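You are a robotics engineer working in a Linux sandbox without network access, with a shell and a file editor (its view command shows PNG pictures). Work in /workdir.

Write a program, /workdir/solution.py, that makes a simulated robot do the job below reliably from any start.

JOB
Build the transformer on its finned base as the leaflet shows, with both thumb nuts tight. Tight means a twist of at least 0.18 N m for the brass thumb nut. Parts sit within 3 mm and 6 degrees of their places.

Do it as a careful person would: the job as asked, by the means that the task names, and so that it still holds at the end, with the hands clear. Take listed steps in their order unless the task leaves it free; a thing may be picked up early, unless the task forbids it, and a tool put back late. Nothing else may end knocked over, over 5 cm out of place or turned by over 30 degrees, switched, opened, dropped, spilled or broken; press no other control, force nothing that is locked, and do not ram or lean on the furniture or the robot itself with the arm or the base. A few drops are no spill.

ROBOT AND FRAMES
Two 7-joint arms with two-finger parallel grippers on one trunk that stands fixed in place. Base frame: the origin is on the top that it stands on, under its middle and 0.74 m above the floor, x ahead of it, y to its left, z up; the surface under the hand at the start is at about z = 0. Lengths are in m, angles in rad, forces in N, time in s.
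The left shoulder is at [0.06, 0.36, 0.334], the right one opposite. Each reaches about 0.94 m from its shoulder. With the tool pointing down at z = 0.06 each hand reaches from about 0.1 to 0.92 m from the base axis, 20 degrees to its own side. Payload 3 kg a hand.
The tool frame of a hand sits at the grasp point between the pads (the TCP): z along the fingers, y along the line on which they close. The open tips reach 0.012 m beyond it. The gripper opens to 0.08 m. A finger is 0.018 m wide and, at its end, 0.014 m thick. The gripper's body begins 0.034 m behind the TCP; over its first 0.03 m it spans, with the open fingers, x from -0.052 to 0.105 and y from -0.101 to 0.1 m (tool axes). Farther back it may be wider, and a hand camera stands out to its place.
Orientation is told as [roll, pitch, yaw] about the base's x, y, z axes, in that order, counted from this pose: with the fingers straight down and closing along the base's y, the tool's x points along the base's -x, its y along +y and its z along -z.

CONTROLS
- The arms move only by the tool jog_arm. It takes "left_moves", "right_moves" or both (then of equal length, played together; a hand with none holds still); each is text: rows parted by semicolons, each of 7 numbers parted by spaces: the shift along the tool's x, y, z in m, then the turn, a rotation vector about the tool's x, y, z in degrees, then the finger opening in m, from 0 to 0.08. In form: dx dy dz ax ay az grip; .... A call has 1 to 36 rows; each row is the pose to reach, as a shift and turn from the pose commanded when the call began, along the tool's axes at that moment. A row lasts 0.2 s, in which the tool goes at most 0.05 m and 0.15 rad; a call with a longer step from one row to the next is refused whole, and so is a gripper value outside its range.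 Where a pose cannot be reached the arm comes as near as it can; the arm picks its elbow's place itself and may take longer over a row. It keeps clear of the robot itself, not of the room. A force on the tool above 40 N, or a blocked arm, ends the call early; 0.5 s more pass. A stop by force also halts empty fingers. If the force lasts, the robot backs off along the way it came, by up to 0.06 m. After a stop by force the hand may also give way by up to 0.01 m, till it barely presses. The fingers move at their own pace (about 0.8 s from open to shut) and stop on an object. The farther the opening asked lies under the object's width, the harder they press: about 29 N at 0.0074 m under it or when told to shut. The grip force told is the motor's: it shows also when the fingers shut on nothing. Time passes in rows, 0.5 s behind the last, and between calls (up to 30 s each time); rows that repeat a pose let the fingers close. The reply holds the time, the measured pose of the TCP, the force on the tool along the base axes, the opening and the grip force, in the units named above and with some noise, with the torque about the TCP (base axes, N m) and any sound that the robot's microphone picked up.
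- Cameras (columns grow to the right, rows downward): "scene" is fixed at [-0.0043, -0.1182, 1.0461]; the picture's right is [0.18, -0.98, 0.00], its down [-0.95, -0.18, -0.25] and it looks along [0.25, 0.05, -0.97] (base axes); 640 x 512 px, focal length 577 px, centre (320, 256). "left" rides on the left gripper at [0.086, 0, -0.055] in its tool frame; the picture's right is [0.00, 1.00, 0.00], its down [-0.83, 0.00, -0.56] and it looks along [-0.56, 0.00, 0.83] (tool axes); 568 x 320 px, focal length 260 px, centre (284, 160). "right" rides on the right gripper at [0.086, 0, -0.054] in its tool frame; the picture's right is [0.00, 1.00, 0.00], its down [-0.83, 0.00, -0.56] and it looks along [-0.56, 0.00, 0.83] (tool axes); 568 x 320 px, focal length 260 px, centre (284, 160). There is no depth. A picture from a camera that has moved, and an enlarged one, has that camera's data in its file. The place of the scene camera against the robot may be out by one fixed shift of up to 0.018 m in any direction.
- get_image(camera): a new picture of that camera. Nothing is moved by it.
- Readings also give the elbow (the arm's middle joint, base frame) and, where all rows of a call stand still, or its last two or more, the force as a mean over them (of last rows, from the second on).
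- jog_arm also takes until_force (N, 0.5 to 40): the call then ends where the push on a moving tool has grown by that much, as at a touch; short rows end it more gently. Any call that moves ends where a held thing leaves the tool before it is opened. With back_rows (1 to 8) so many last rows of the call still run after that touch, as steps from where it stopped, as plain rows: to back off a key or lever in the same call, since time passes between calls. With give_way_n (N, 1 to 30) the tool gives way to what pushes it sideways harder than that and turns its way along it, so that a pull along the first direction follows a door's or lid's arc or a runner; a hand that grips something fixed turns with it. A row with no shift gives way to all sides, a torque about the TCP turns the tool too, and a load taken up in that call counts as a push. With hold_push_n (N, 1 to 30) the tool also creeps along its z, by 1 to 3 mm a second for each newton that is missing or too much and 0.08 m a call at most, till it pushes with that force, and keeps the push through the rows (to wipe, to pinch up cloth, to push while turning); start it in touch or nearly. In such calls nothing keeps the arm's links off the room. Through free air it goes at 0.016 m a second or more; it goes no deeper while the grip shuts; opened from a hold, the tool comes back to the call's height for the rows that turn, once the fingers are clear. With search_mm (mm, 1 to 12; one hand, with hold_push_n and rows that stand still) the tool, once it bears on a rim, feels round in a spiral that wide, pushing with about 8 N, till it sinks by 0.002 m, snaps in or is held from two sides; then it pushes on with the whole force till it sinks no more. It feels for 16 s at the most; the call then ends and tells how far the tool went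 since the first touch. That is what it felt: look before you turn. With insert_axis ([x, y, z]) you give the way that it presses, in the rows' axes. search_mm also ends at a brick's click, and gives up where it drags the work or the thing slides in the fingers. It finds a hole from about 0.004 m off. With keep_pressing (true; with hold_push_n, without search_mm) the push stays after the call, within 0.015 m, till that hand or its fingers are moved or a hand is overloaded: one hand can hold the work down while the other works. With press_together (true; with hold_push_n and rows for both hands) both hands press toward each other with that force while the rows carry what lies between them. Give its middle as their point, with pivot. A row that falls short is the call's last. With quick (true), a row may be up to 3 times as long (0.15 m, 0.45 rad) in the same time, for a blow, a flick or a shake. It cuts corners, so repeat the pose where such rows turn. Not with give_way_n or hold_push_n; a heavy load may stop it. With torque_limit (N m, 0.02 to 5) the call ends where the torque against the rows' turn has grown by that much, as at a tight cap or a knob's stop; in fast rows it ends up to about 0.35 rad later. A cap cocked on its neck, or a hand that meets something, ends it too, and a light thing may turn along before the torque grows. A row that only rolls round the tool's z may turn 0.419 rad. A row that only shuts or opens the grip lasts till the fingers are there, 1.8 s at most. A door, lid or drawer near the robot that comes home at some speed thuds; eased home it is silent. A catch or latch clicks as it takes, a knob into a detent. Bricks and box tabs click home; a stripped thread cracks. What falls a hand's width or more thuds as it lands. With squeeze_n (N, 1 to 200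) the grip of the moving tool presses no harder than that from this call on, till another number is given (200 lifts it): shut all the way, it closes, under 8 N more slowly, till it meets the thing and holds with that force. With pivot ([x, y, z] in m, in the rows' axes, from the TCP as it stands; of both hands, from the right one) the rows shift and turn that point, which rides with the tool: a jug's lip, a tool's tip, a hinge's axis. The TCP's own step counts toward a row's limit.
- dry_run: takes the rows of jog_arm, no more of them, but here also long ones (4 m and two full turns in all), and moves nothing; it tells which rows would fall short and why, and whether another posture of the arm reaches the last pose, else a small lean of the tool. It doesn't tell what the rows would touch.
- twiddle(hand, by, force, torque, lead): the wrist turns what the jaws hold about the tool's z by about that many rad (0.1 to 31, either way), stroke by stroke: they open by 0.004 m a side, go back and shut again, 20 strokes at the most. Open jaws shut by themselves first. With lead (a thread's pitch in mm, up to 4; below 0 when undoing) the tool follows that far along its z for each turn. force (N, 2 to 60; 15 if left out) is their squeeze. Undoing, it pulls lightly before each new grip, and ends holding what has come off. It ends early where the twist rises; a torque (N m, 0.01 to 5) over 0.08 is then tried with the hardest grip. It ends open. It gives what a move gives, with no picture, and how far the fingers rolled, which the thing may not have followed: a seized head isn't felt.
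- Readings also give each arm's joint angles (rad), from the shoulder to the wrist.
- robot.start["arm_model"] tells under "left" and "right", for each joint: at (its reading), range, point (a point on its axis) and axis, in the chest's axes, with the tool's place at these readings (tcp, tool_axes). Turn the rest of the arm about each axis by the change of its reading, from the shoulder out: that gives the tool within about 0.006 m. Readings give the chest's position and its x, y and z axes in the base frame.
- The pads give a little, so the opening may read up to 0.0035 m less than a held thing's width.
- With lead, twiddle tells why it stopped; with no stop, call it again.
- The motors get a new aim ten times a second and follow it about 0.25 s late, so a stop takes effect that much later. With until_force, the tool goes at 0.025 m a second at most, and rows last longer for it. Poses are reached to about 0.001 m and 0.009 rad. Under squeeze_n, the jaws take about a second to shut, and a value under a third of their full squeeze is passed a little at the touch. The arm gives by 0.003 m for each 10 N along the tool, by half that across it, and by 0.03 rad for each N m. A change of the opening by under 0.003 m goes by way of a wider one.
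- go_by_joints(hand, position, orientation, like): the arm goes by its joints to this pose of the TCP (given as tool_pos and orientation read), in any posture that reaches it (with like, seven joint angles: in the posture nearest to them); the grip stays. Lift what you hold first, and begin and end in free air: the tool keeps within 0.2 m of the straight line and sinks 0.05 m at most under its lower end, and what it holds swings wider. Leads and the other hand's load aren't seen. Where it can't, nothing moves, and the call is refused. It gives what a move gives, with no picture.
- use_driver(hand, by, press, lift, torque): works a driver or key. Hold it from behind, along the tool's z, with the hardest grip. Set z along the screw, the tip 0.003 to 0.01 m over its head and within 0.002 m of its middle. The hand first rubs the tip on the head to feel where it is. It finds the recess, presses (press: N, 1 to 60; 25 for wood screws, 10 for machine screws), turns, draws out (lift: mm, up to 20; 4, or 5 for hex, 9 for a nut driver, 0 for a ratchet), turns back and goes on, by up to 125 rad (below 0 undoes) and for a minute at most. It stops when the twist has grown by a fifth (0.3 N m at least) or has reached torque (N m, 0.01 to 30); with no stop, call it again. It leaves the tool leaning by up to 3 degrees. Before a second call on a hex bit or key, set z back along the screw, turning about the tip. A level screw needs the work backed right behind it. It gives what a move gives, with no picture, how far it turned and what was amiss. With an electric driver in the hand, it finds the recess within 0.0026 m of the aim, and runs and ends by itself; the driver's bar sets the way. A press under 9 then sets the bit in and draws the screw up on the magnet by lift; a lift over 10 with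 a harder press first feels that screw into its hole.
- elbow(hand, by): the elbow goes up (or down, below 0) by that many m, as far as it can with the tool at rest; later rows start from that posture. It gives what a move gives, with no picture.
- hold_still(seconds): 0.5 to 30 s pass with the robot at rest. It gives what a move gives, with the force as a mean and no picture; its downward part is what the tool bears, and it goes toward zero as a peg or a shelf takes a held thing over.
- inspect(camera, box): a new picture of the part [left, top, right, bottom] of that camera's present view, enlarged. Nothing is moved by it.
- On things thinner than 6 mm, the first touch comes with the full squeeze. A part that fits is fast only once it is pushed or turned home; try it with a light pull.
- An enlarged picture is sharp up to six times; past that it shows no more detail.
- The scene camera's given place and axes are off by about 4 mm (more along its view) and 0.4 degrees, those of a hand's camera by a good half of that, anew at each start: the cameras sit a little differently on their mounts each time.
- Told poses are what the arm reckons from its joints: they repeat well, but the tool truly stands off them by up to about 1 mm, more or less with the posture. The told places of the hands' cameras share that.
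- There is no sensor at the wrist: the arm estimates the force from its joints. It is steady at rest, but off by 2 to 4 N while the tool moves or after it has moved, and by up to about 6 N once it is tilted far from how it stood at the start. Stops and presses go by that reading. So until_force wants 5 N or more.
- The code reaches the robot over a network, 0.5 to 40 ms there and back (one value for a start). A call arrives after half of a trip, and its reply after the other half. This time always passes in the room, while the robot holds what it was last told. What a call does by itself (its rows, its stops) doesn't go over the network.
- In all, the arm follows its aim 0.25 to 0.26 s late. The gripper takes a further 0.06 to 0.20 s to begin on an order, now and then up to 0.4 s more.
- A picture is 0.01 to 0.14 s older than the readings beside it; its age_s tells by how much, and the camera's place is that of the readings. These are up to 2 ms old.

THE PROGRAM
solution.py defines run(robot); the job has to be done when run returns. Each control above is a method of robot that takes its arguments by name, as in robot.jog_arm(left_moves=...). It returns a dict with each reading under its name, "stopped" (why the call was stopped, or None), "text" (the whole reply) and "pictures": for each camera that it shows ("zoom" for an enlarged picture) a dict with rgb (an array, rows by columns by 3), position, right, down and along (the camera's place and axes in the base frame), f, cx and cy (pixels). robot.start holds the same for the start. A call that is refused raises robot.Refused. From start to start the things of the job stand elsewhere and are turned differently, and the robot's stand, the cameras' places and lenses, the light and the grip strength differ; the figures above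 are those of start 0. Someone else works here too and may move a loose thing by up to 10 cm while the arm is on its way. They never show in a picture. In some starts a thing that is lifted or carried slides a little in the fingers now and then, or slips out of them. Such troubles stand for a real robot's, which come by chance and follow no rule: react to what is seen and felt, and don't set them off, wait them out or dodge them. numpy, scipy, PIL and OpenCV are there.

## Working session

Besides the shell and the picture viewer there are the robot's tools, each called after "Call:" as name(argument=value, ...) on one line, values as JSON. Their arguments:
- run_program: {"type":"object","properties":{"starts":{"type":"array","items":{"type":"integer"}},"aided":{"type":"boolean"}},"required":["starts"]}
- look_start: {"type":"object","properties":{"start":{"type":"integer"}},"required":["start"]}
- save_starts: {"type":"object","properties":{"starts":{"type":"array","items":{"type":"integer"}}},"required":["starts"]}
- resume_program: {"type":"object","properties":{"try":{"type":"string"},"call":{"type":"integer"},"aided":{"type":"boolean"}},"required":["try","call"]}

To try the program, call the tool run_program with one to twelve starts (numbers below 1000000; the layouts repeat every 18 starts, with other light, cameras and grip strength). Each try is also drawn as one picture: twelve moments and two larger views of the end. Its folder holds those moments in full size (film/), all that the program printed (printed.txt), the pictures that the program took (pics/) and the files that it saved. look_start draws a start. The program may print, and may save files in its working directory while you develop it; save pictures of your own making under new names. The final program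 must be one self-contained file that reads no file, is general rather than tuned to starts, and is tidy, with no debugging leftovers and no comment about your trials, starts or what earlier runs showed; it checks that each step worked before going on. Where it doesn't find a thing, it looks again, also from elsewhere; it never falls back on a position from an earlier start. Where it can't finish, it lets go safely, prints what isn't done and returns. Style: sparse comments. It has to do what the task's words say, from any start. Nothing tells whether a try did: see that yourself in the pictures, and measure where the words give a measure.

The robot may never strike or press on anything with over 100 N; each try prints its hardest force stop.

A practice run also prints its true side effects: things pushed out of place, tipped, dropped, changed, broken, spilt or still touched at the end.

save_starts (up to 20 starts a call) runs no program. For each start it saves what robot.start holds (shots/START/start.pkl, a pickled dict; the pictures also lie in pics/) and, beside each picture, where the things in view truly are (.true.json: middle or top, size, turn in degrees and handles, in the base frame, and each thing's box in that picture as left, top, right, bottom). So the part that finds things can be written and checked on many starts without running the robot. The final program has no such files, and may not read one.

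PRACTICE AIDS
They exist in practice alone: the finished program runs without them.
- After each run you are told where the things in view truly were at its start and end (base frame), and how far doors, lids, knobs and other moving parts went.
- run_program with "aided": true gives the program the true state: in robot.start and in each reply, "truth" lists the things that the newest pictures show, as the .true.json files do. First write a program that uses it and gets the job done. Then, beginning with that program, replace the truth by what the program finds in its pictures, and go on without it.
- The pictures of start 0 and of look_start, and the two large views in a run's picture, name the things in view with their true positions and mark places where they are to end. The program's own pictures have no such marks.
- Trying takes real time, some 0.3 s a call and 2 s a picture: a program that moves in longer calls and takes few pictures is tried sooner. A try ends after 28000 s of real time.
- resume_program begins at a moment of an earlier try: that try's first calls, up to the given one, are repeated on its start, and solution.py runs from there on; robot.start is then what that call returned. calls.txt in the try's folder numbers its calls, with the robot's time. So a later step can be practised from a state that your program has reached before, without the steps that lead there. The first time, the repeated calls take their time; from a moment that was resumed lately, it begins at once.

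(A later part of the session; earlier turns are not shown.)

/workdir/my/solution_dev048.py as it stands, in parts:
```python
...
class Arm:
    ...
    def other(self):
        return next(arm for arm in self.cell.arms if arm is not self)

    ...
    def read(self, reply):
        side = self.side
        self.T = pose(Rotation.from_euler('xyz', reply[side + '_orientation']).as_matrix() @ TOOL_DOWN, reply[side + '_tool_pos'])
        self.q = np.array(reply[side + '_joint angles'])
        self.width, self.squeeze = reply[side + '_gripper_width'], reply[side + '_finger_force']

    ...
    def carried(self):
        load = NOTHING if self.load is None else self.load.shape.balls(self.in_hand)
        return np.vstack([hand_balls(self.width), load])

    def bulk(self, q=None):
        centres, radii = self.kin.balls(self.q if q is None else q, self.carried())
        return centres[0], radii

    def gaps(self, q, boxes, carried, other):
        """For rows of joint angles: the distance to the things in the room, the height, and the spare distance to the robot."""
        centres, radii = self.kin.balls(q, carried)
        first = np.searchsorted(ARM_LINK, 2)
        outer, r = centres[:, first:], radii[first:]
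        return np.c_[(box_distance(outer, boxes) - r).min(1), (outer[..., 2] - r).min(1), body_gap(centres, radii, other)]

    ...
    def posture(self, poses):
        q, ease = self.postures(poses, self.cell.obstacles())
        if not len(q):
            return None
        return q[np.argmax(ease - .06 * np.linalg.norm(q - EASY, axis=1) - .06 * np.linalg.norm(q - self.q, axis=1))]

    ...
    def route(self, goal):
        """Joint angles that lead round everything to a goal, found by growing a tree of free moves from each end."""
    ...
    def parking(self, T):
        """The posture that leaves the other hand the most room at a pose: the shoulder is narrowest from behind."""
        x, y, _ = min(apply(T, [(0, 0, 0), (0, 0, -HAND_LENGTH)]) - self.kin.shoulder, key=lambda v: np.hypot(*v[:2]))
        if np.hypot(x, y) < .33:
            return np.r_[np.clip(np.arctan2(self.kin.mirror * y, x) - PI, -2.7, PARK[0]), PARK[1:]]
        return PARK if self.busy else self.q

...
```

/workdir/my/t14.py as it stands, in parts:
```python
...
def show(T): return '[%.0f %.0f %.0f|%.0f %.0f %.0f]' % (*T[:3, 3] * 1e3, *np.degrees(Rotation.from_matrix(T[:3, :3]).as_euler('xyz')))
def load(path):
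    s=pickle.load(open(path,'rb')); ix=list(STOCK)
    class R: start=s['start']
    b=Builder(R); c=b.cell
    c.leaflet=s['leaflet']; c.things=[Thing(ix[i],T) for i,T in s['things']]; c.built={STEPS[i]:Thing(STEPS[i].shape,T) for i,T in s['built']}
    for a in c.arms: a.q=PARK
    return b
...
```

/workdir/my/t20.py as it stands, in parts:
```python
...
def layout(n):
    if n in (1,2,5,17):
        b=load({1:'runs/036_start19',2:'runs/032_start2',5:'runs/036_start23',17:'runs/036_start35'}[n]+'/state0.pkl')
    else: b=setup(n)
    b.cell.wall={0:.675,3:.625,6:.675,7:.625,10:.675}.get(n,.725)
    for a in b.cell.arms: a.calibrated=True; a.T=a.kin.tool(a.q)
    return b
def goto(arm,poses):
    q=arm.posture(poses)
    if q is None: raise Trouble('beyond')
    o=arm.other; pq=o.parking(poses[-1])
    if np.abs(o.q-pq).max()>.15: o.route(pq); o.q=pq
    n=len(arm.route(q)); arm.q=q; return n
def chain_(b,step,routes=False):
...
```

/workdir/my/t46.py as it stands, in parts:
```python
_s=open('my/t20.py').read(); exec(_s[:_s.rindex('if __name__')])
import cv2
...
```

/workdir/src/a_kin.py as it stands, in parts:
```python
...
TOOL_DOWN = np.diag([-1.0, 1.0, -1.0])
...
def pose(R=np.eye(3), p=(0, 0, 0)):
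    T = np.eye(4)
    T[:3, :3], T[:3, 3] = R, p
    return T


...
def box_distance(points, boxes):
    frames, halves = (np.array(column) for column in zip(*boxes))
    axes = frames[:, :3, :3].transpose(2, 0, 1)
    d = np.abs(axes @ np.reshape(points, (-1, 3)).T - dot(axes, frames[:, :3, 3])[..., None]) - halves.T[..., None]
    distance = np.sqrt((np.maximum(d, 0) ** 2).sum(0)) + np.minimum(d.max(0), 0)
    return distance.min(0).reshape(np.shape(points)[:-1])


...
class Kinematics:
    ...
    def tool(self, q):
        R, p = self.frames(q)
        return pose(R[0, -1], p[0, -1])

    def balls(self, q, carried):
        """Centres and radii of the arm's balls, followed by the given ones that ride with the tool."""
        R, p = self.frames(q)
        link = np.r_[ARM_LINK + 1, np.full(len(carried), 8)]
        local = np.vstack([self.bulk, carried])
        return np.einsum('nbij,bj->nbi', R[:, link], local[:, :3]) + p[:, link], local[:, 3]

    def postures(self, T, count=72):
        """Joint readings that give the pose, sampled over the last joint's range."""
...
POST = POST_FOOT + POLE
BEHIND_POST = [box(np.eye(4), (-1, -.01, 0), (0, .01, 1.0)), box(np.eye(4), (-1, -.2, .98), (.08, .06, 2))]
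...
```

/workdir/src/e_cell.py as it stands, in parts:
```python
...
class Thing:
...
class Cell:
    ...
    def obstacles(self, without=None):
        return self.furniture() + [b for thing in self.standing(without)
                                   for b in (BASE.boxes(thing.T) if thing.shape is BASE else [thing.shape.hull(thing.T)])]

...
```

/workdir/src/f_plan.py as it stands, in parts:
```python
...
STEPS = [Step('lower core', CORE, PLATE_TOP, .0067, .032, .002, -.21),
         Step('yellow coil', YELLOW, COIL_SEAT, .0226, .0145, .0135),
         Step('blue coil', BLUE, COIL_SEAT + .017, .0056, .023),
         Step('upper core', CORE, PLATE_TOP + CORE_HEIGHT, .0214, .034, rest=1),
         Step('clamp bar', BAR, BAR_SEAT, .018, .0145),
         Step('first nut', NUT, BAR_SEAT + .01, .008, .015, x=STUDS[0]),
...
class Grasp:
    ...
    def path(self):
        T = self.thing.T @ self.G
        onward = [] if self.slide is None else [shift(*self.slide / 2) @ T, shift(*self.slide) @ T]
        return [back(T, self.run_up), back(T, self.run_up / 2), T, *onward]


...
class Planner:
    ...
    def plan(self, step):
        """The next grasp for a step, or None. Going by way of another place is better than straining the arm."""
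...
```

```bash
cd /workdir; cat src/d_find.py; cat my/t14.py; cat my/ed.py; sed -n '/def setup/,/def chain/p' my/t5.py
```

```text
# ---------------------------------------------------------------- finding things on the table

LEAFLET_WIDTH, LEAFLET_DEPTH, LEAFLET_HEIGHT, LEAFLET_SLOPE = 0.42, 0.193, 0.265, PI / 3
DUCT_DEPTH, DUCT_BOTTOM = 0.03, 0.08


def leaflet_boxes(T):
    """The leaflet's frame has its origin in the middle of its front foot, and x pointing under it."""
    half, length = LEAFLET_WIDTH / 2, LEAFLET_HEIGHT / np.sin(LEAFLET_SLOPE)
    return [box(T @ spin(y=-LEAFLET_SLOPE), (0, -half, -.004), (length, half, 0)),
            box(T, (0, -half, 0), (LEAFLET_DEPTH, half, .003)),
            box(T, (.14, -half, 0), (LEAFLET_DEPTH, half, .24)), box(T, (.07, -half, 0), (.14, half, .12))]


def draw(mask, view, boxes, origin=0.0, scale=1.0):
    for T, half in boxes:
        uv = (view.project(apply(T, SIGNS * half)) - origin) * scale
        cv2.fillConvexPoly(mask, cv2.convexHull(np.clip(uv * 16, -1e6, 1e6).astype(np.int32)), 1, shift=4)
    return mask


def hidden_mask(view, boxes, balls):
    mask = draw(np.zeros(view.rgb.shape[:2], np.uint8), view, view.screens + list(boxes))
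    for centre, radius in zip(*balls):
        if (centre - view.eye) @ view.camera[:3, 2] > radius + .02:
            across = unit(np.cross(centre - view.eye, view.camera[:3, 0]))
            a = np.linspace(0, 2 * PI, 16)[:, None]
            rim = centre + radius * (np.cos(a) * across + np.sin(a) * unit(np.cross(centre - view.eye, across)))
            cv2.fillConvexPoly(mask, cv2.convexHull(np.clip(view.project(rim), -1e5, 1e5).astype(np.int32)), 1)
    return cv2.dilate(mask, np.ones((5, 5))) > 0


def colour_masks(view):
    """Which pixels differ from the teal table, and in what way."""
    red, green, blue = np.log(view.image + 8).transpose(2, 0, 1)
    teal, cool = green - red, blue - green
    table = (teal > .25) & (cool < .1)
    level, cast, light = (np.median(c[table]) for c in (teal, cool, green)) if table.mean() > .1 else (.6, -.06, 5.0)
    masks = {'blue': cool > cast + .17, 'red': teal < -.5}
    masks['any'] = (teal < .42 * level) | masks['blue'] | (cool < cast - .25)
    masks['yellow'] = (cool < cast - .22) & ~masks['red']
    plain = masks['any'] & (np.abs(cool - cast) < .17) & (teal > -.25)
    masks['grey'] = plain & (green < light + .1)
    masks['brass'] = masks['yellow'] | (plain & (green > light + .2))
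    return masks


def sample(view, values, points):
    """The values of a picture at some points of the room; NaN where the view does not show them."""
    values = np.where(view.hidden, np.nan, values).astype(np.float32)
    return cv2.remap(values, view.project(points).astype(np.float32), None, cv2.INTER_LINEAR, borderValue=np.nan)


def find_leaflet(views):
    """Looks for a straight front foot of the leaflet's width, with table before it and beside it."""
    along = np.linspace(-1, 1, 22)[:, None] * [0, LEAFLET_WIDTH / 2 - .003, 0]
    slope = np.array([np.cos(LEAFLET_SLOPE), 0, np.sin(LEAFLET_SLOPE)])
    beside = [(0, s * (LEAFLET_WIDTH / 2 + d), 0) for s in (-1, 1) for d in (.005, .012, .025)]
    points = np.vstack([along + .007 * slope, along + .03 * slope, along - [.005, 0, 0], along - [.02, 0, 0], beside])
    sign = np.r_[np.ones(44), -np.ones(50)]
    best, score = np.array([.5, .05, 0]), 0
    for span, step in (((.2, .42, .6), (.012, .03, .06)), ((.02, .04, .08), (.004, .008, .016)), ((.005, .01, .02), (.001, .002, .005))):
        grid = np.stack(np.meshgrid(*(b + np.arange(-s, s + d / 2, d) for b, s, d in zip(best, span, step))), -1).reshape(-1, 3)
        c, s = np.cos(grid[:, 2:]), np.sin(grid[:, 2:])
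        world = np.stack([grid[:, :1] + c * points[:, 0] - s * points[:, 1], grid[:, 1:2] + s * points[:, 0] + c * points[:, 1],
                          0 * c + points[:, 2]], -1)
        votes = np.nansum([sample(view, 2 * view.colours['any'] - 1, world) for view in views], 0)
        scores = (np.tanh(votes) * sign).mean(1)
        best, score = grid[scores >= scores.max() - .002].mean(0), scores.max()
    return flat(*best) if score > .7 else None


def find_wall(views, leaflet):
    """How far ahead the back panel stands: where the table is seen to end, and no nearer than the leaflet's back."""
    rear = max(apply(leaflet, (LEAFLET_DEPTH, s * LEAFLET_WIDTH / 2, 0))[0] for s in (-1, 1))
    grid = np.stack(np.meshgrid(rear + np.arange(-.02, .25, .002), np.arange(-.7, .7, .01), [0], indexing='ij'), -1)[:, :, 0]
    votes = 0
    for view in views:
        view.hidden |= hidden_mask(view, leaflet_boxes(leaflet), ((), ()))
        red, green, _ = np.log(view.image + 8).transpose(2, 0, 1)
        for d in np.array([(.004, 0, 0), (.02, 0, 0)]):
            fall = sample(view, green - red, grid - d) - sample(view, green - red, grid + d)
            votes = votes + np.nansum(np.clip(fall * 5 - .5, 0, 1), 1)
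    return grid[np.argmax(votes > .85 * votes.max()), 0, 0] + .003 if votes.max() > 40 else rear + DUCT_DEPTH / 2


def spots(view, shape, explained):
    """Where blobs of the part's colour and of about its size lie on the table."""
    mask = (view.colours[shape.colour] & ~view.hidden & ~explained).astype(np.uint8)
    _, _, stats, centres = cv2.connectedComponentsWithStats(cv2.morphologyEx(mask, cv2.MORPH_OPEN, np.ones((2, 2))))
    found = []
    for area, centre in zip(stats[1:, 4], centres[1:]):
        point = view.ground(centre, min(shape.size[2], .03))
        ratio = area / view.pixels_per_m(point) ** 2 / (shape.size[0] * shape.size[1])
        if .2 < ratio < 5 and -.15 < point[0] < .75 and abs(point[1]) < .7:
            found.append((abs(np.log(ratio)), point))
    return [point for _, point in sorted(found, key=lambda f: f[0])]


def is_level(T):
    return np.abs(T[2, :3]).max() > .997


def lying(T):
    """How far a part that lies at rest may be from a guess."""
    return play((.01, .01, .001), (.003, .003, .15), T) if is_level(T) else play((.01, .01, .004), .15, T)


def level(shape, T):
    """The pose set quite level, if it nearly is."""
    axis = T[:3, np.argmax(np.abs(T[2, :3]))]
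    return nudge(T, np.r_[0, 0, 0, righting(axis * np.sign(axis[2])) @ T[:3, :3]], shape.middle) if is_level(T) else T


def silhouettes(view, shape, rest, spot, riders):
    """The poses near a spot whose outlines best cover the part's colour, with how well they do."""
    paint = np.where(view.colours[shape.colour], 1, np.where(view.colours['any'], .2, -1)) * ~view.hidden
    extent = np.linalg.norm(shape.size)
    scale = min(1.5, 44 / (extent * view.pixels_per_m(spot)))
    origin = view.project(spot)
    paint = cv2.GaussianBlur(paint.astype(np.float32), (0, 0), .4 / scale)
    window = cv2.warpAffine(paint, np.c_[np.eye(2) * scale, 56 - origin * scale], (113, 113))
    found = []
    for yaw in [0] if shape.round and abs(rest[2, 2]) > .99 else np.arange(0, 2 * PI, PI / 24):
        boxes = moved(flat(*spot[:2], yaw) @ rest, [*shape.painted, *riders])
        mask = draw(np.zeros((81, 81), np.uint8), view, boxes, origin - 40 / scale, scale)
        _, cover, _, corner = cv2.minMaxLoc(cv2.matchTemplate(window, mask.astype(np.float32), cv2.TM_CCORR))
        x, y, _ = view.ground(origin + (np.array(corner) - 16) / scale, spot[2])
        found.append((cover, cover / max(mask.sum(), 1), flat(x, y, yaw) @ rest))
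    return sorted(found, key=lambda f: -f[0])


def nearest_turn(shape, T, other):
    """Of the poses that look the same, the one that is turned most like another."""
    return min((T @ S for S in shape.symmetries), key=lambda P: np.linalg.norm(rotvec(inv(P) @ other)))


def same_pose(shape, A, B, distance, angle):
    if np.linalg.norm(apply(A, shape.middle) - apply(B, shape.middle)) > distance:
        return False
    if shape.round:
        return A[:3, 2] @ B[:3, 2] > np.cos(angle)
    return np.linalg.norm(rotvec(inv(nearest_turn(shape, A, B)) @ B)) < angle


def recognise(view, shape, spot, screens=(), riders=()):
    """The pose in which the part best explains the picture round a spot, or None."""
    best, most = None, 0
    guesses = [silhouettes(view, shape, rest, spot, riders) for rest in shape.rests]
    widest = max(g[0][0] for g in guesses)
    for ranked in guesses:
        tried = []
        for cover, filled, T in ranked[:12]:
            if cover < .8 * widest or filled < .4 or len(tried) > 1 or any(same_pose(shape, T, other, .01, .5) for other in tried):
                continue
            tried.append(T)
            T, share, _ = fit([view], shape, T, lying(T), screens, max(.004, shape.size.max() / 20), riders)
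            cells = view.edges(shape, T, screens)[1] / view.pixels_per_m(spot) / .003
            aloft = (T - shape.grounded(T))[2, 3]
            merit = len(np.unique(cells.round(), axis=0)) * (share - .4) * cover / (1 + (aloft / .008) ** 2)
            if merit > most and share > .6:
                best, most = T, merit
    return best
import pickle,sys,json,time,os
exec(''.join(open('src/'+f).read() for f in sorted(os.listdir('src'))))
np.set_printoptions(precision=3,suppress=True,linewidth=220)
def show(T): return '[%.0f %.0f %.0f|%.0f %.0f %.0f]' % (*T[:3, 3] * 1e3, *np.degrees(Rotation.from_matrix(T[:3, :3]).as_euler('xyz')))
def load(path):
    s=pickle.load(open(path,'rb')); ix=list(STOCK)
    class R: start=s['start']
    b=Builder(R); c=b.cell
    c.leaflet=s['leaflet']; c.things=[Thing(ix[i],T) for i,T in s['things']]; c.built={STEPS[i]:Thing(STEPS[i].shape,T) for i,T in s['built']}
    for a in c.arms: a.q=PARK
    return b
if __name__=='__main__':
    b=load('runs/032_start7/state2.pkl'); c=b.cell
    for t in c.things: print(t.shape.name,show(t.T))
    g,pl=b.planner.plan(STEPS[2]); arm=g.arm
    poses=[back(g.thing.T@g.G,d) for d in (g.run_up,g.run_up/2,0)]
    q,e=arm.postures(poses,c.obstacles()); print(q,e)
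    q=arm.posture(poses); print(q, arm.gaps(q[None],c.obstacles(),arm.carried(),arm.other.bulk()))
    cen,r=arm.kin.balls(q,arm.carried()); print('post',(box_distance(cen[0],POST)-r).round(3)); 
    o=arm.other.bulk(); print('other',(np.linalg.norm(cen[0][:,None]-o[0],axis=2)-r[:,None]-o[1]).min(1).round(3))
    t=time.time()
    try: print(arm.route(q))
    except Trouble as e: print(e)
    print(time.time()-t)
def sub(path, old, new, count=1):
    path='/workdir/src/'+path
    s = open(path).read()
    assert s.count(old) >= 1, (path, old)
    open(path, 'w').write(s.replace(old, new, count))
def between(path, a, b, new):
    path='/workdir/src/'+path
    s = open(path).read()
    i = s.index(a); j = s.index(b, i) if b else len(s)
    open(path, 'w').write(s[:i] + new + s[j:])
A,B,C,D,E,P,G='a_kin.py b_vis.py c_mot.py d_find.py e_cell.py f_plan.py g_job.py'.split()
def setup(i):
    class R: start=pickle.load(open(f'shots/{i}/start.pkl','rb'))
    b=Builder(R); c=b.cell
    for t in json.load(open(f'shots/{i}/pics/000_scene.true.json'))['things']:
        T=flat(*t['centre'][:2],np.radians(t['yaw']))
        if t['name']=='leaflet': c.leaflet=T@spin(z=PI/2)@shift(-.0965); continue
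        sh={'transformer base':BASE,'ferrite core':CORE,'clamp bar':BAR,'brass thumb nut':NUT}.get(t['name']) or (YELLOW if t['size'][2]<.02 else BLUE)
        c.things.append(Thing(sh,T@sh.rests[1 if t['tilt'] else 0]))
    for a in c.arms: a.q=PARK
    return b
def chain(b,step):
```

```bash
cd /workdir; cat > my/t60.py <<'EOF'
_s=open('my/t20.py').read(); exec(_s[:_s.rindex('if __name__')])
b=layout(7); c=b.cell
for t in c.things: print(t.shape.name,show(t.T))
for step in STEPS[:2]:
    th,s=chain_(b,step,True); c.things.remove(th); c.built[step]=Thing(step.shape,step.seat); print(s)
pickle.dump([a.q for a in c.arms],open('my/l7q.pkl','wb'))
g=b.planner.plan(STEPS[2]); arm=g.arm
print(arm.side,show(g.thing.T@g.G@pose(TOOL_DOWN)),g.run_up,g.merit,b.planner.least_ease,g.slide,g.place)
poses=g.path()
q,e=arm.postures(poses,c.obstacles()); print(np.c_[q,e])
q=arm.posture(poses); o=arm.other; pq=o.parking(poses[-1]); print('park',pq,'now',o.q); o.q=pq
print(arm.q,q, arm.gaps(q[None],c.obstacles(),arm.carried(),arm.other.bulk()))
cen,r=arm.kin.balls(q,arm.carried()); print('post',(box_distance(cen[0],POST+BEHIND_POST)-r).round(3)); 
o=arm.other.bulk(); print('other',(np.linalg.norm(cen[0][:,None]-o[0],axis=2)-r[:,None]-o[1]).min(1).round(3))
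for k in range(4):
    t=time.time()
    try: print(np.array(arm.route(q)))
    except Trouble as e: print(e)
    print(time.time()-t)
EOF
OMP_NUM_THREADS=1 timeout 550 python3 my/t60.py
```

```text
base [192 68 0|0 0 -160]
core [227 -58 0|0 0 4]
yellow coil [222 236 0|0 0 144]
blue coil [6 99 0|0 0 -123]
core [141 -87 32|180 0 -106]
clamp bar [51 -164 0|0 0 103]
nut [425 -212 0|0 0 -67]
nut [297 -455 0|0 0 -110]
r3.3/4/1
r3.5/2/1
right [-20 99 45|0 46 120] 0.1 1.2896162039904233 0.15 [ 0.039 -0.007  0.   ] None
[[ 1.16   1.03   0.949  1.512 -0.737  1.866  0.212  0.208]
 [ 1.074  1.168  1.123  1.494 -0.877  1.965  0.292  0.139]
 [-1.982 -1.03  -2.192  1.512 -0.737  1.866  0.212  0.208]
 [-2.068 -1.168 -2.018  1.494 -0.877  1.965  0.292  0.139]]
park [-1.3  -0.3   0.    2.05  0.    1.6   0.  ] now [-2.037 -0.3    0.     2.05   0.     1.6    0.   ]
[ 0.513  0.067  0.724  2.544 -0.085  0.549 -2.182] [ 1.16   1.03   0.949  1.512 -0.737  1.866  0.212] [[0.091 0.102 0.01 ]]
post [0.232 0.242 0.25  0.205 0.285 0.245 0.266 0.285 0.309 0.325 0.293 0.268 0.25  0.21  0.199 0.169 0.144 0.09  0.02  0.04  0.061 0.086 0.052 0.021 0.029 0.036 0.072 0.1   0.137 0.169 0.184 0.214 0.257 0.224 0.19  0.176
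 0.168 0.162 0.158 0.153 0.143 0.134 0.125 0.119 0.197 0.189 0.183 0.174 0.162 0.152 0.14  0.181 0.195 0.176 0.188 0.158 0.138 0.1   0.137 0.127 0.154 0.135 0.125 0.152 0.111 0.103 0.116 0.108 0.099 0.114]
other [0.547 0.557 0.567 0.52  0.6   0.562 0.581 0.595 0.607 0.608 0.583 0.563 0.548 0.496 0.47  0.428 0.39  0.33  0.263 0.265 0.269 0.276 0.207 0.145 0.111 0.13  0.155 0.163 0.12  0.071 0.044 0.05  0.051 0.067 0.081 0.061
 0.074 0.085 0.094 0.106 0.118 0.132 0.147 0.162 0.051 0.074 0.089 0.107 0.124 0.142 0.16  0.079 0.084 0.089 0.093 0.146 0.155 0.16  0.091 0.094 0.086 0.097 0.099 0.091 0.147 0.149 0.153 0.151 0.153 0.157]
no clear way for the right arm
5.848662853240967
no clear way for the right arm
5.400224924087524
no clear way for the right arm
5.8786094188690186
no clear way for the right arm
6.192935943603516
```

```bash
cd /workdir; ls runs | tail -40 | tr '\n' ' '; for r in runs/04[78]_start{133,151,169,115}; do [ -f $r/dev.txt ] && { echo $r; grep -E '<< plan|!!' $r/dev.txt | cut -c1-260 | head -12; }; done
```

```text
045_start100 045_start101 045_start102 045_start103 045_start104 045_start105 045_start106 045_start107 045_start108 045_start109 045_start110 045_start49 046_start100 047_start111 047_start112 047_start113 047_start114 047_start115 047_start116 047_start117 047_start118 047_start119 047_start120 047_start125 047_start133 048_start112 048_start113 048_start123 048_start124 048_start127 048_start129 048_start131 048_start136 048_start143 048_start145 048_start151 048_start169 049_start169 050_start169 051_start136 runs/047_start133
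[24 22s] << plan ('right', '[229.4 -56.8 0.0|0.0 0.0 3.8]', 'tool', '[231.4 -56.6 32.0|-0.0 -12.0 -176.2]', 0.14, 3.51, 'least', 0.4, None, None) cpu 0.0
[43 54s] << plan ('right', '[229.4 -56.8 0.0|0.0 0.0 3.8]', 'tool', '[231.4 -56.6 32.0|-0.0 -12.0 -176.2]', 0.14, 3.51, 'least', 0.4, None, None) cpu 0.0
[68 83s] << plan ('right', '[225.1 237.1 0.0|0.0 0.0 143.7]', 'tool', '[235.9 229.1 14.5|0.0 0.0 143.7]', 0.14, 3.51, 'least', 0.4, None, None) cpu 0.0
[94 114s] << plan ('right', '[8.5 100.5 0.0|-0.0 -0.0 56.8]', 'tool', '[11.3 104.7 17.2|0.0 -25.8 -123.2]', 0.06, 0.86, 'least', 0.15, None, ('[280.0 300.0 0.0|-0.0 -0.0 11.8]', 'tool', '[284.9 301.0 17.2|0.0 -25.8 -168.2]')) cpu 3.7
[115 143s] !! lay_down the right arm fell short
[115 143s] !! pick the right arm fell short
[126 152s] !! lay_down the right arm fell short
[142 171s] << plan ('right', '[280.6 300.7 0.0|0.0 -0.0 -78.1]', 'tool', '[280.6 300.7 23.0|0.0 -0.0 -78.1]', 0.14, 3.51, 'least', 0.4, None, None) cpu 0.0
[169 202s] << plan ('left', '[142.4 -85.0 32.5|-180.0 0.0 74.2]', 'tool', '[142.4 -85.0 22.5|0.0 0.0 164.2]', 0.14, 1.9, 'least', 0.4, None, ('[280.0 -50.0 32.5|-180.0 0.0 -105.8]', 'tool', '[280.0 -50.0 22.5|0.0 0.0 -15.8]')) cpu 0.7
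[188 232s] << plan ('left', '[142.4 -85.0 32.5|-180.0 0.0 74.2]', 'tool', '[142.4 -85.0 22.5|0.0 0.0 164.2]', 0.14, 2.05, 'least', 0.4, None, ('[280.0 -50.0 32.5|-180.0 0.0 -105.8]', 'tool', '[280.0 -50.0 22.5|0.0 0.0 -15.8]')) cpu 0.8
[207 261s] << plan ('right', '[280.7 -49.4 32.5|-180.0 0.0 -105.5]', 'tool', '[280.7 -49.4 34.0|-0.0 -0.0 74.5]', 0.14, 3.26, 'least', 0.4, None, None) cpu 0.0
[239 304s] << plan ('left', '[53.3 -160.8 0.0|0.0 -0.0 103.2]', 'tool', '[42.3 -114.1 14.5|0.0 0.0 103.2]', 0.14, 0.32, 'least', 0.4, None, ('[240.0 -50.0 0.0|0.0 -0.0 -121.8]', 'tool', '[214.7 -90.8 14.5|0.0 0.0 -121.8]')) cpu 1.1
runs/048_start151
[28 21s] << plan ('right', '[229.3 -55.1 0.0|0.0 -0.0 4.3]', 'tool', '[231.3 -55.0 32.0|-0.0 -12.0 -175.7]', 0.14, 3.51, 'least', 0.4, None, None) cpu 0.0
[47 53s] << plan ('right', '[229.3 -55.1 0.0|0.0 -0.0 4.3]', 'tool', '[231.3 -55.0 32.0|-0.0 -12.0 -175.7]', 0.14, 3.51, 'least', 0.4, None, None) cpu 0.1
[72 85s] << plan ('right', '[222.4 238.4 0.0|0.0 0.0 144.2]', 'tool', '[233.4 230.4 14.5|0.0 0.0 144.2]', 0.14, 3.51, 'least', 0.4, None, None) cpu 0.0
[104 124s] << plan ('right', '[6.8 101.5 0.0|0.0 -0.0 57.3]', 'tool', '[-3.2 124.3 44.9|0.0 31.5 30.0]', 0.1, 1.18, 'least', 0.15, array([ 0.04, -0.01,  0.  ]), None) cpu 18.9
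[118 171s] << plan ('right', '[43.6 92.1 0.0|0.0 0.0 55.5]', 'tool', '[49.6 100.8 17.2|-0.0 -25.8 -124.5]', 0.06, 0.93, 'least', 0.4, None, ('[280.0 300.0 0.0|0.0 0.0 -79.5]', 'tool', '[281.9 289.6 17.2|-0.0 -25.8 100.5]')) cpu 1.9
[125 185s] !! reach_for the right arm fell short
[128 187s] << plan ('right', '[43.6 92.1 0.0|0.0 0.0 55.5]', 'tool', '[40.8 88.0 17.2|-0.0 -25.8 -124.5]', 0.1, 0.89, 'least', 0.4, None, ('[280.0 300.0 0.0|0.0 0.0 10.5]', 'tool', '[275.1 299.1 17.2|-0.0 -25.8 -169.5]')) cpu 1.6
[149 213s] << plan ('right', '[272.1 303.2 0.0|-0.0 -0.0 0.0]', 'tool', '[272.1 303.2 23.0|0.0 0.0 -180.0]', 0.14, 3.51, 'least', 0.4, None, None) cpu 0.0
[176 242s] << plan ('left', '[142.1 -83.0 32.5|180.0 -0.0 74.7]', 'tool', '[142.1 -83.0 22.5|-0.0 0.0 164.7]', 0.14, 1.9, 'least', 0.4, None, ('[280.0 -50.0 32.5|180.0 -0.0 -105.3]', 'tool', '[280.0 -50.0 22.5|-0.0 0.0 -15.3]')) cpu 0.9
[198 274s] << plan ('left', '[142.1 -83.0 32.5|180.0 -0.0 74.7]', 'tool', '[142.1 -83.0 22.5|-0.0 0.0 164.7]', 0.14, 2.05, 'least', 0.4, None, ('[280.0 -50.0 32.5|180.0 -0.0 -105.3]', 'tool', '[280.0 -50.0 22.5|-0.0 0.0 -15.3]')) cpu 1.0
[209 292s] !! pick the left arm was stopped: stopped in row 7 (left hand): the held thing left the tool; the commanded pose is now the measured one
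[213 294s] << plan ('left', '[144.7 -89.4 32.5|180.0 0.0 71.9]', 'tool', '[144.7 -89.4 22.5|0.0 -14.3 161.9]', 0.14, 1.93, 'least', 0.4, None, ('[280.0 -50.0 32.5|180.0 0.0 26.9]', 'tool', '[280.0 -50.0 22.5|0.0 -14.3 116.9]')) cpu 1.2
runs/048_start169
[27 21s] << plan ('right', '[224.8 -57.1 0.0|0.0 0.0 3.7]', 'tool', '[226.8 -56.9 32.0|-0.0 -12.0 -176.3]', 0.14, 3.51, 'least', 0.4, None, None) cpu 0.0
[46 52s] << plan ('right', '[224.8 -57.1 0.0|0.0 0.0 3.7]', 'tool', '[226.8 -56.9 32.0|-0.0 -12.0 -176.3]', 0.14, 3.51, 'least', 0.4, None, None) cpu 0.1
[73 88s] << plan ('right', '[220.7 237.2 0.0|-0.0 0.0 143.6]', 'tool', '[231.6 229.2 14.5|-0.0 0.0 143.6]', 0.14, 3.51, 'least', 0.4, None, None) cpu 0.0
[101 119s] << plan ('right', '[4.3 100.2 0.0|-0.0 0.0 56.8]', 'tool', '[-5.2 123.3 44.9|-0.0 31.5 30.0]', 0.1, 1.22, 'least', 0.15, array([ 0.04, -0.01,  0.  ]), None) cpu 17.2
[108 155s] !! reach_for the blue coil is not where it was
[112 158s] << plan ('right', '[74.2 165.4 0.0|0.0 -0.0 43.3]', 'tool', '[77.6 161.7 17.0|0.0 17.2 -46.7]', 0.14, 1.4, 'least', 0.4, None, ('[280.0 300.0 0.0|0.0 -0.0 43.3]', 'tool', '[283.4 296.4 17.0|0.0 17.2 -46.7]')) cpu 2.9
[138 204s] << plan ('right', '[280.2 300.4 0.0|-0.0 0.0 43.0]', 'tool', '[280.2 300.4 23.0|-0.0 0.0 43.0]', 0.14, 3.51, 'least', 0.4, None, None) cpu 0.0
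[164 236s] << plan ('left', '[138.5 -86.5 32.5|180.0 0.0 74.3]', 'tool', '[138.5 -86.5 22.5|0.0 0.0 164.3]', 0.14, 1.9, 'least', 0.4, None, ('[280.0 -50.0 32.5|180.0 0.0 -105.7]', 'tool', '[280.0 -50.0 22.5|0.0 0.0 -15.7]')) cpu 0.9
[183 267s] << plan ('left', '[138.5 -86.5 32.5|180.0 0.0 74.3]', 'tool', '[138.5 -86.5 22.5|0.0 0.0 164.3]', 0.14, 2.05, 'least', 0.4, None, ('[280.0 -50.0 32.5|180.0 0.0 -60.7]', 'tool', '[280.0 -50.0 22.5|0.0 0.0 29.3]')) cpu 0.9
[204 302s] << plan ('right', '[279.2 -49.4 32.5|-180.0 0.0 -60.5]', 'tool', '[279.2 -49.4 34.0|-0.0 -0.0 119.5]', 0.14, 3.26, 'least', 0.4, None, None) cpu 0.0
[241 355s] << plan ('left', '[48.8 -162.7 0.0|-0.0 -0.0 103.2]', 'tool', '[37.8 -116.0 14.5|-0.0 0.0 103.2]', 0.14, 0.3, 'least', 0.4, None, ('[240.0 -50.0 0.0|-0.0 -0.0 -121.8]', 'tool', '[214.7 -90.8 14.5|-0.0 0.0 -121.8]')) cpu 2.7
[268 401s] << plan ('right', '[239.1 -51.5 0.0|0.0 0.0 -121.7]', 'tool', '[239.1 -51.5 14.5|0.0 0.0 -121.7]', 0.14, 3.24, 'least', 0.4, None, None) cpu 0.1
runs/047_start115
[27 22s] << plan ('right', '[225.0 -57.6 0.0|0.0 -0.0 3.9]', 'tool', '[227.0 -57.5 32.0|-0.0 -12.0 -176.1]', 0.14, 3.51, 'least', 0.4, None, None) cpu 0.0
[46 52s] << plan ('right', '[225.0 -57.6 0.0|0.0 -0.0 3.9]', 'tool', '[227.0 -57.5 32.0|-0.0 -12.0 -176.1]', 0.14, 3.51, 'least', 0.4, None, None) cpu 0.0
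[71 81s] << plan ('right', '[220.8 236.4 0.0|0.0 -0.0 143.7]', 'tool', '[231.6 228.4 14.5|0.0 -0.0 143.7]', 0.14, 3.51, 'least', 0.4, None, None) cpu 0.0
[97 112s] << plan ('right', '[4.4 99.8 0.0|-0.0 0.0 56.9]', 'tool', '[-5.2 123.3 44.9|0.0 31.5 30.0]', 0.1, 1.23, 'least', 0.15, array([ 0.04, -0.01,  0.  ]), None) cpu 16.2
[111 148s] << plan ('right', '[43.6 91.9 0.0|-0.0 0.0 55.4]', 'tool', '[49.6 100.6 17.2|0.0 -25.8 -124.6]', 0.1, 0.54, 'least', 0.4, None, ('[280.0 300.0 0.0|-0.0 0.0 10.4]', 'tool', '[290.4 301.9 17.2|0.0 -25.8 -169.6]')) cpu 1.1
[133 178s] << plan ('right', '[268.0 296.5 0.0|0.0 0.0 10.6]', 'tool', '[268.0 296.5 23.0|-0.0 -0.0 -169.4]', 0.14, 3.51, 'least', 0.4, None, None) cpu 0.0
[159 206s] << plan ('left', '[137.9 -86.2 32.5|-180.0 -0.0 74.2]', 'tool', '[137.9 -86.2 22.5|-0.0 0.0 164.2]', 0.14, 1.9, 'least', 0.4, None, ('[280.0 -50.0 32.5|-180.0 -0.0 -60.8]', 'tool', '[280.0 -50.0 22.5|-0.0 0.0 29.2]')) cpu 0.7
[179 238s] << plan ('left', '[137.9 -86.2 32.5|-180.0 -0.0 74.2]', 'tool', '[137.9 -86.2 22.5|-0.0 0.0 164.2]', 0.14, 2.05, 'least', 0.4, None, ('[280.0 -50.0 32.5|-180.0 -0.0 -60.8]', 'tool', '[280.0 -50.0 22.5|-0.0 0.0 29.2]')) cpu 0.7
[200 270s] << plan ('right', '[279.0 -50.5 32.5|-180.0 -0.0 -60.8]', 'tool', '[279.0 -50.5 34.0|-0.0 0.0 119.2]', 0.14, 3.26, 'least', 0.4, None, None) cpu 0.0
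[232 314s] << plan ('left', '[48.5 -162.0 0.0|-0.0 -0.0 103.2]', 'tool', '[37.5 -115.3 14.5|-0.0 0.0 103.2]', 0.14, 0.27, 'least', 0.4, None, ('[240.0 -50.0 0.0|-0.0 -0.0 -121.8]', 'tool', '[214.7 -90.8 14.5|-0.0 0.0 -121.8]')) cpu 1.7
[259 358s] << plan ('right', '[238.5 -50.6 0.0|-0.0 -0.0 -121.5]', 'tool', '[238.5 -50.6 14.5|-0.0 -0.0 -121.5]', 0.14, 3.24, 'least', 0.4, None, None) cpu 0.0
[291 404s] << plan ('right', '[424.5 -212.3 0.0|0.0 0.0 0.0]', 'tool', '[424.5 -212.3 17.2|0.0 -25.8 90.0]', 0.14, 1.65, 'least', 0.4, None, ('[440.0 -300.0 0.0|0.0 0.0 0.0]', 'tool', '[440.0 -300.0 17.2|0.0 -25.8 90.0]')) cpu 1.8
```

```bash
cd /workdir; cat > my/t61.py <<'EOF'
_s=open('my/t20.py').read(); exec(_s[:_s.rindex('if __name__')])
def one(r):
    b=load('runs/%s/state2.pkl'%r); c=b.cell; c.wall=.625
    for a in c.arms: a.calibrated=True; a.T=a.kin.tool(a.q)
    t=time.time()
    g=b.planner.plan(STEPS[2]); arm=g.arm
    s='%s %s %s %.2f %.2f %.2f %s %.0fs'%(r,arm.side,show(g.thing.T@g.G@pose(TOOL_DOWN)),g.run_up,g.merit,b.planner.least_ease,g.slide,time.time()-t)
    t=time.time()
    try: s+=' n=%d'%goto(arm,g.path())
    except Trouble as e: s+=' '+str(e)
    return s+' %.0fs'%(time.time()-t)+str(arm.q)
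from multiprocessing import Pool
with Pool(2) as p:
    for o in p.imap(one,['048_start151','048_start169','047_start115','047_start133']): print(o,flush=True)
EOF
OMP_NUM_THREADS=1 timeout 550 python3 my/t61.py; diff src_old7/f_plan.py src/f_plan.py
```

```text
048_start151 right [24 112 45|-0 46 30] 0.14 0.98 0.15 [-0.079  0.014  0.   ] 22s n=2 0s[0.644 0.67  0.724 1.878 0.154 1.303 0.77 ]
048_start169 right [-22 100 45|0 46 120] 0.10 1.29 0.15 [ 0.039 -0.007  0.   ] 22s no clear way for the right arm 8s[-1.3  -0.3   0.    2.05  0.    1.6   0.  ]
047_start115 right [-22 100 45|-0 46 120] 0.10 1.30 0.15 [ 0.039 -0.007  0.   ] 20s no clear way for the right arm 8s[-1.3  -0.3   0.    2.05  0.    1.6   0.  ]
047_start133 right [26 111 45|-0 46 30] 0.14 0.96 0.15 [-0.079  0.015  0.   ] 24s n=2 0s[0.782 0.607 0.563 1.875 0.257 1.324 0.691]
123c123
<         gap = min(hand_gap(back(T, d), opening, boxes + POST) for d in (0, .015, .03, .05))
---
>         gap = hand_gap(T, opening, boxes + POST, (0, .015, .03, .045))
125,126c125,128
<             grasp = Grasp(arm, thing, G, opening, run_up, min(gap, .015) * 40 + run_up * 3)
<             if hand_gap(back(T, run_up), OPEN, boxes + POST) > .008:
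---
>             backs = np.arange(run_up, .005, -.01)
>             lifts = .006 * UP - np.outer(backs, T[:3, 2])
>             if hand_gap(T, OPEN, boxes + POST, backs[:-5]) > .008 and (not opening or stays_clear(thing, lifts, boxes + POST, .002)):
>                 grasp = Grasp(arm, thing, G, opening, run_up, min(gap, .015) * 40 + run_up * 3)
137,139c139
<         lift = .006 * UP - np.arange(.01, .07, .01)[:, None] * T[:3, 2]
<         if (headroom(T, narrow) < .0015 or hand_gap(T, opening, thing.shape.boxes(thing.T)) < .002
<                 or not stays_clear(thing, lift, boxes + POST, .002)):
---
>         if headroom(T, narrow) < .0015 or hand_gap(T, opening, thing.shape.boxes(thing.T)) < .002:
```

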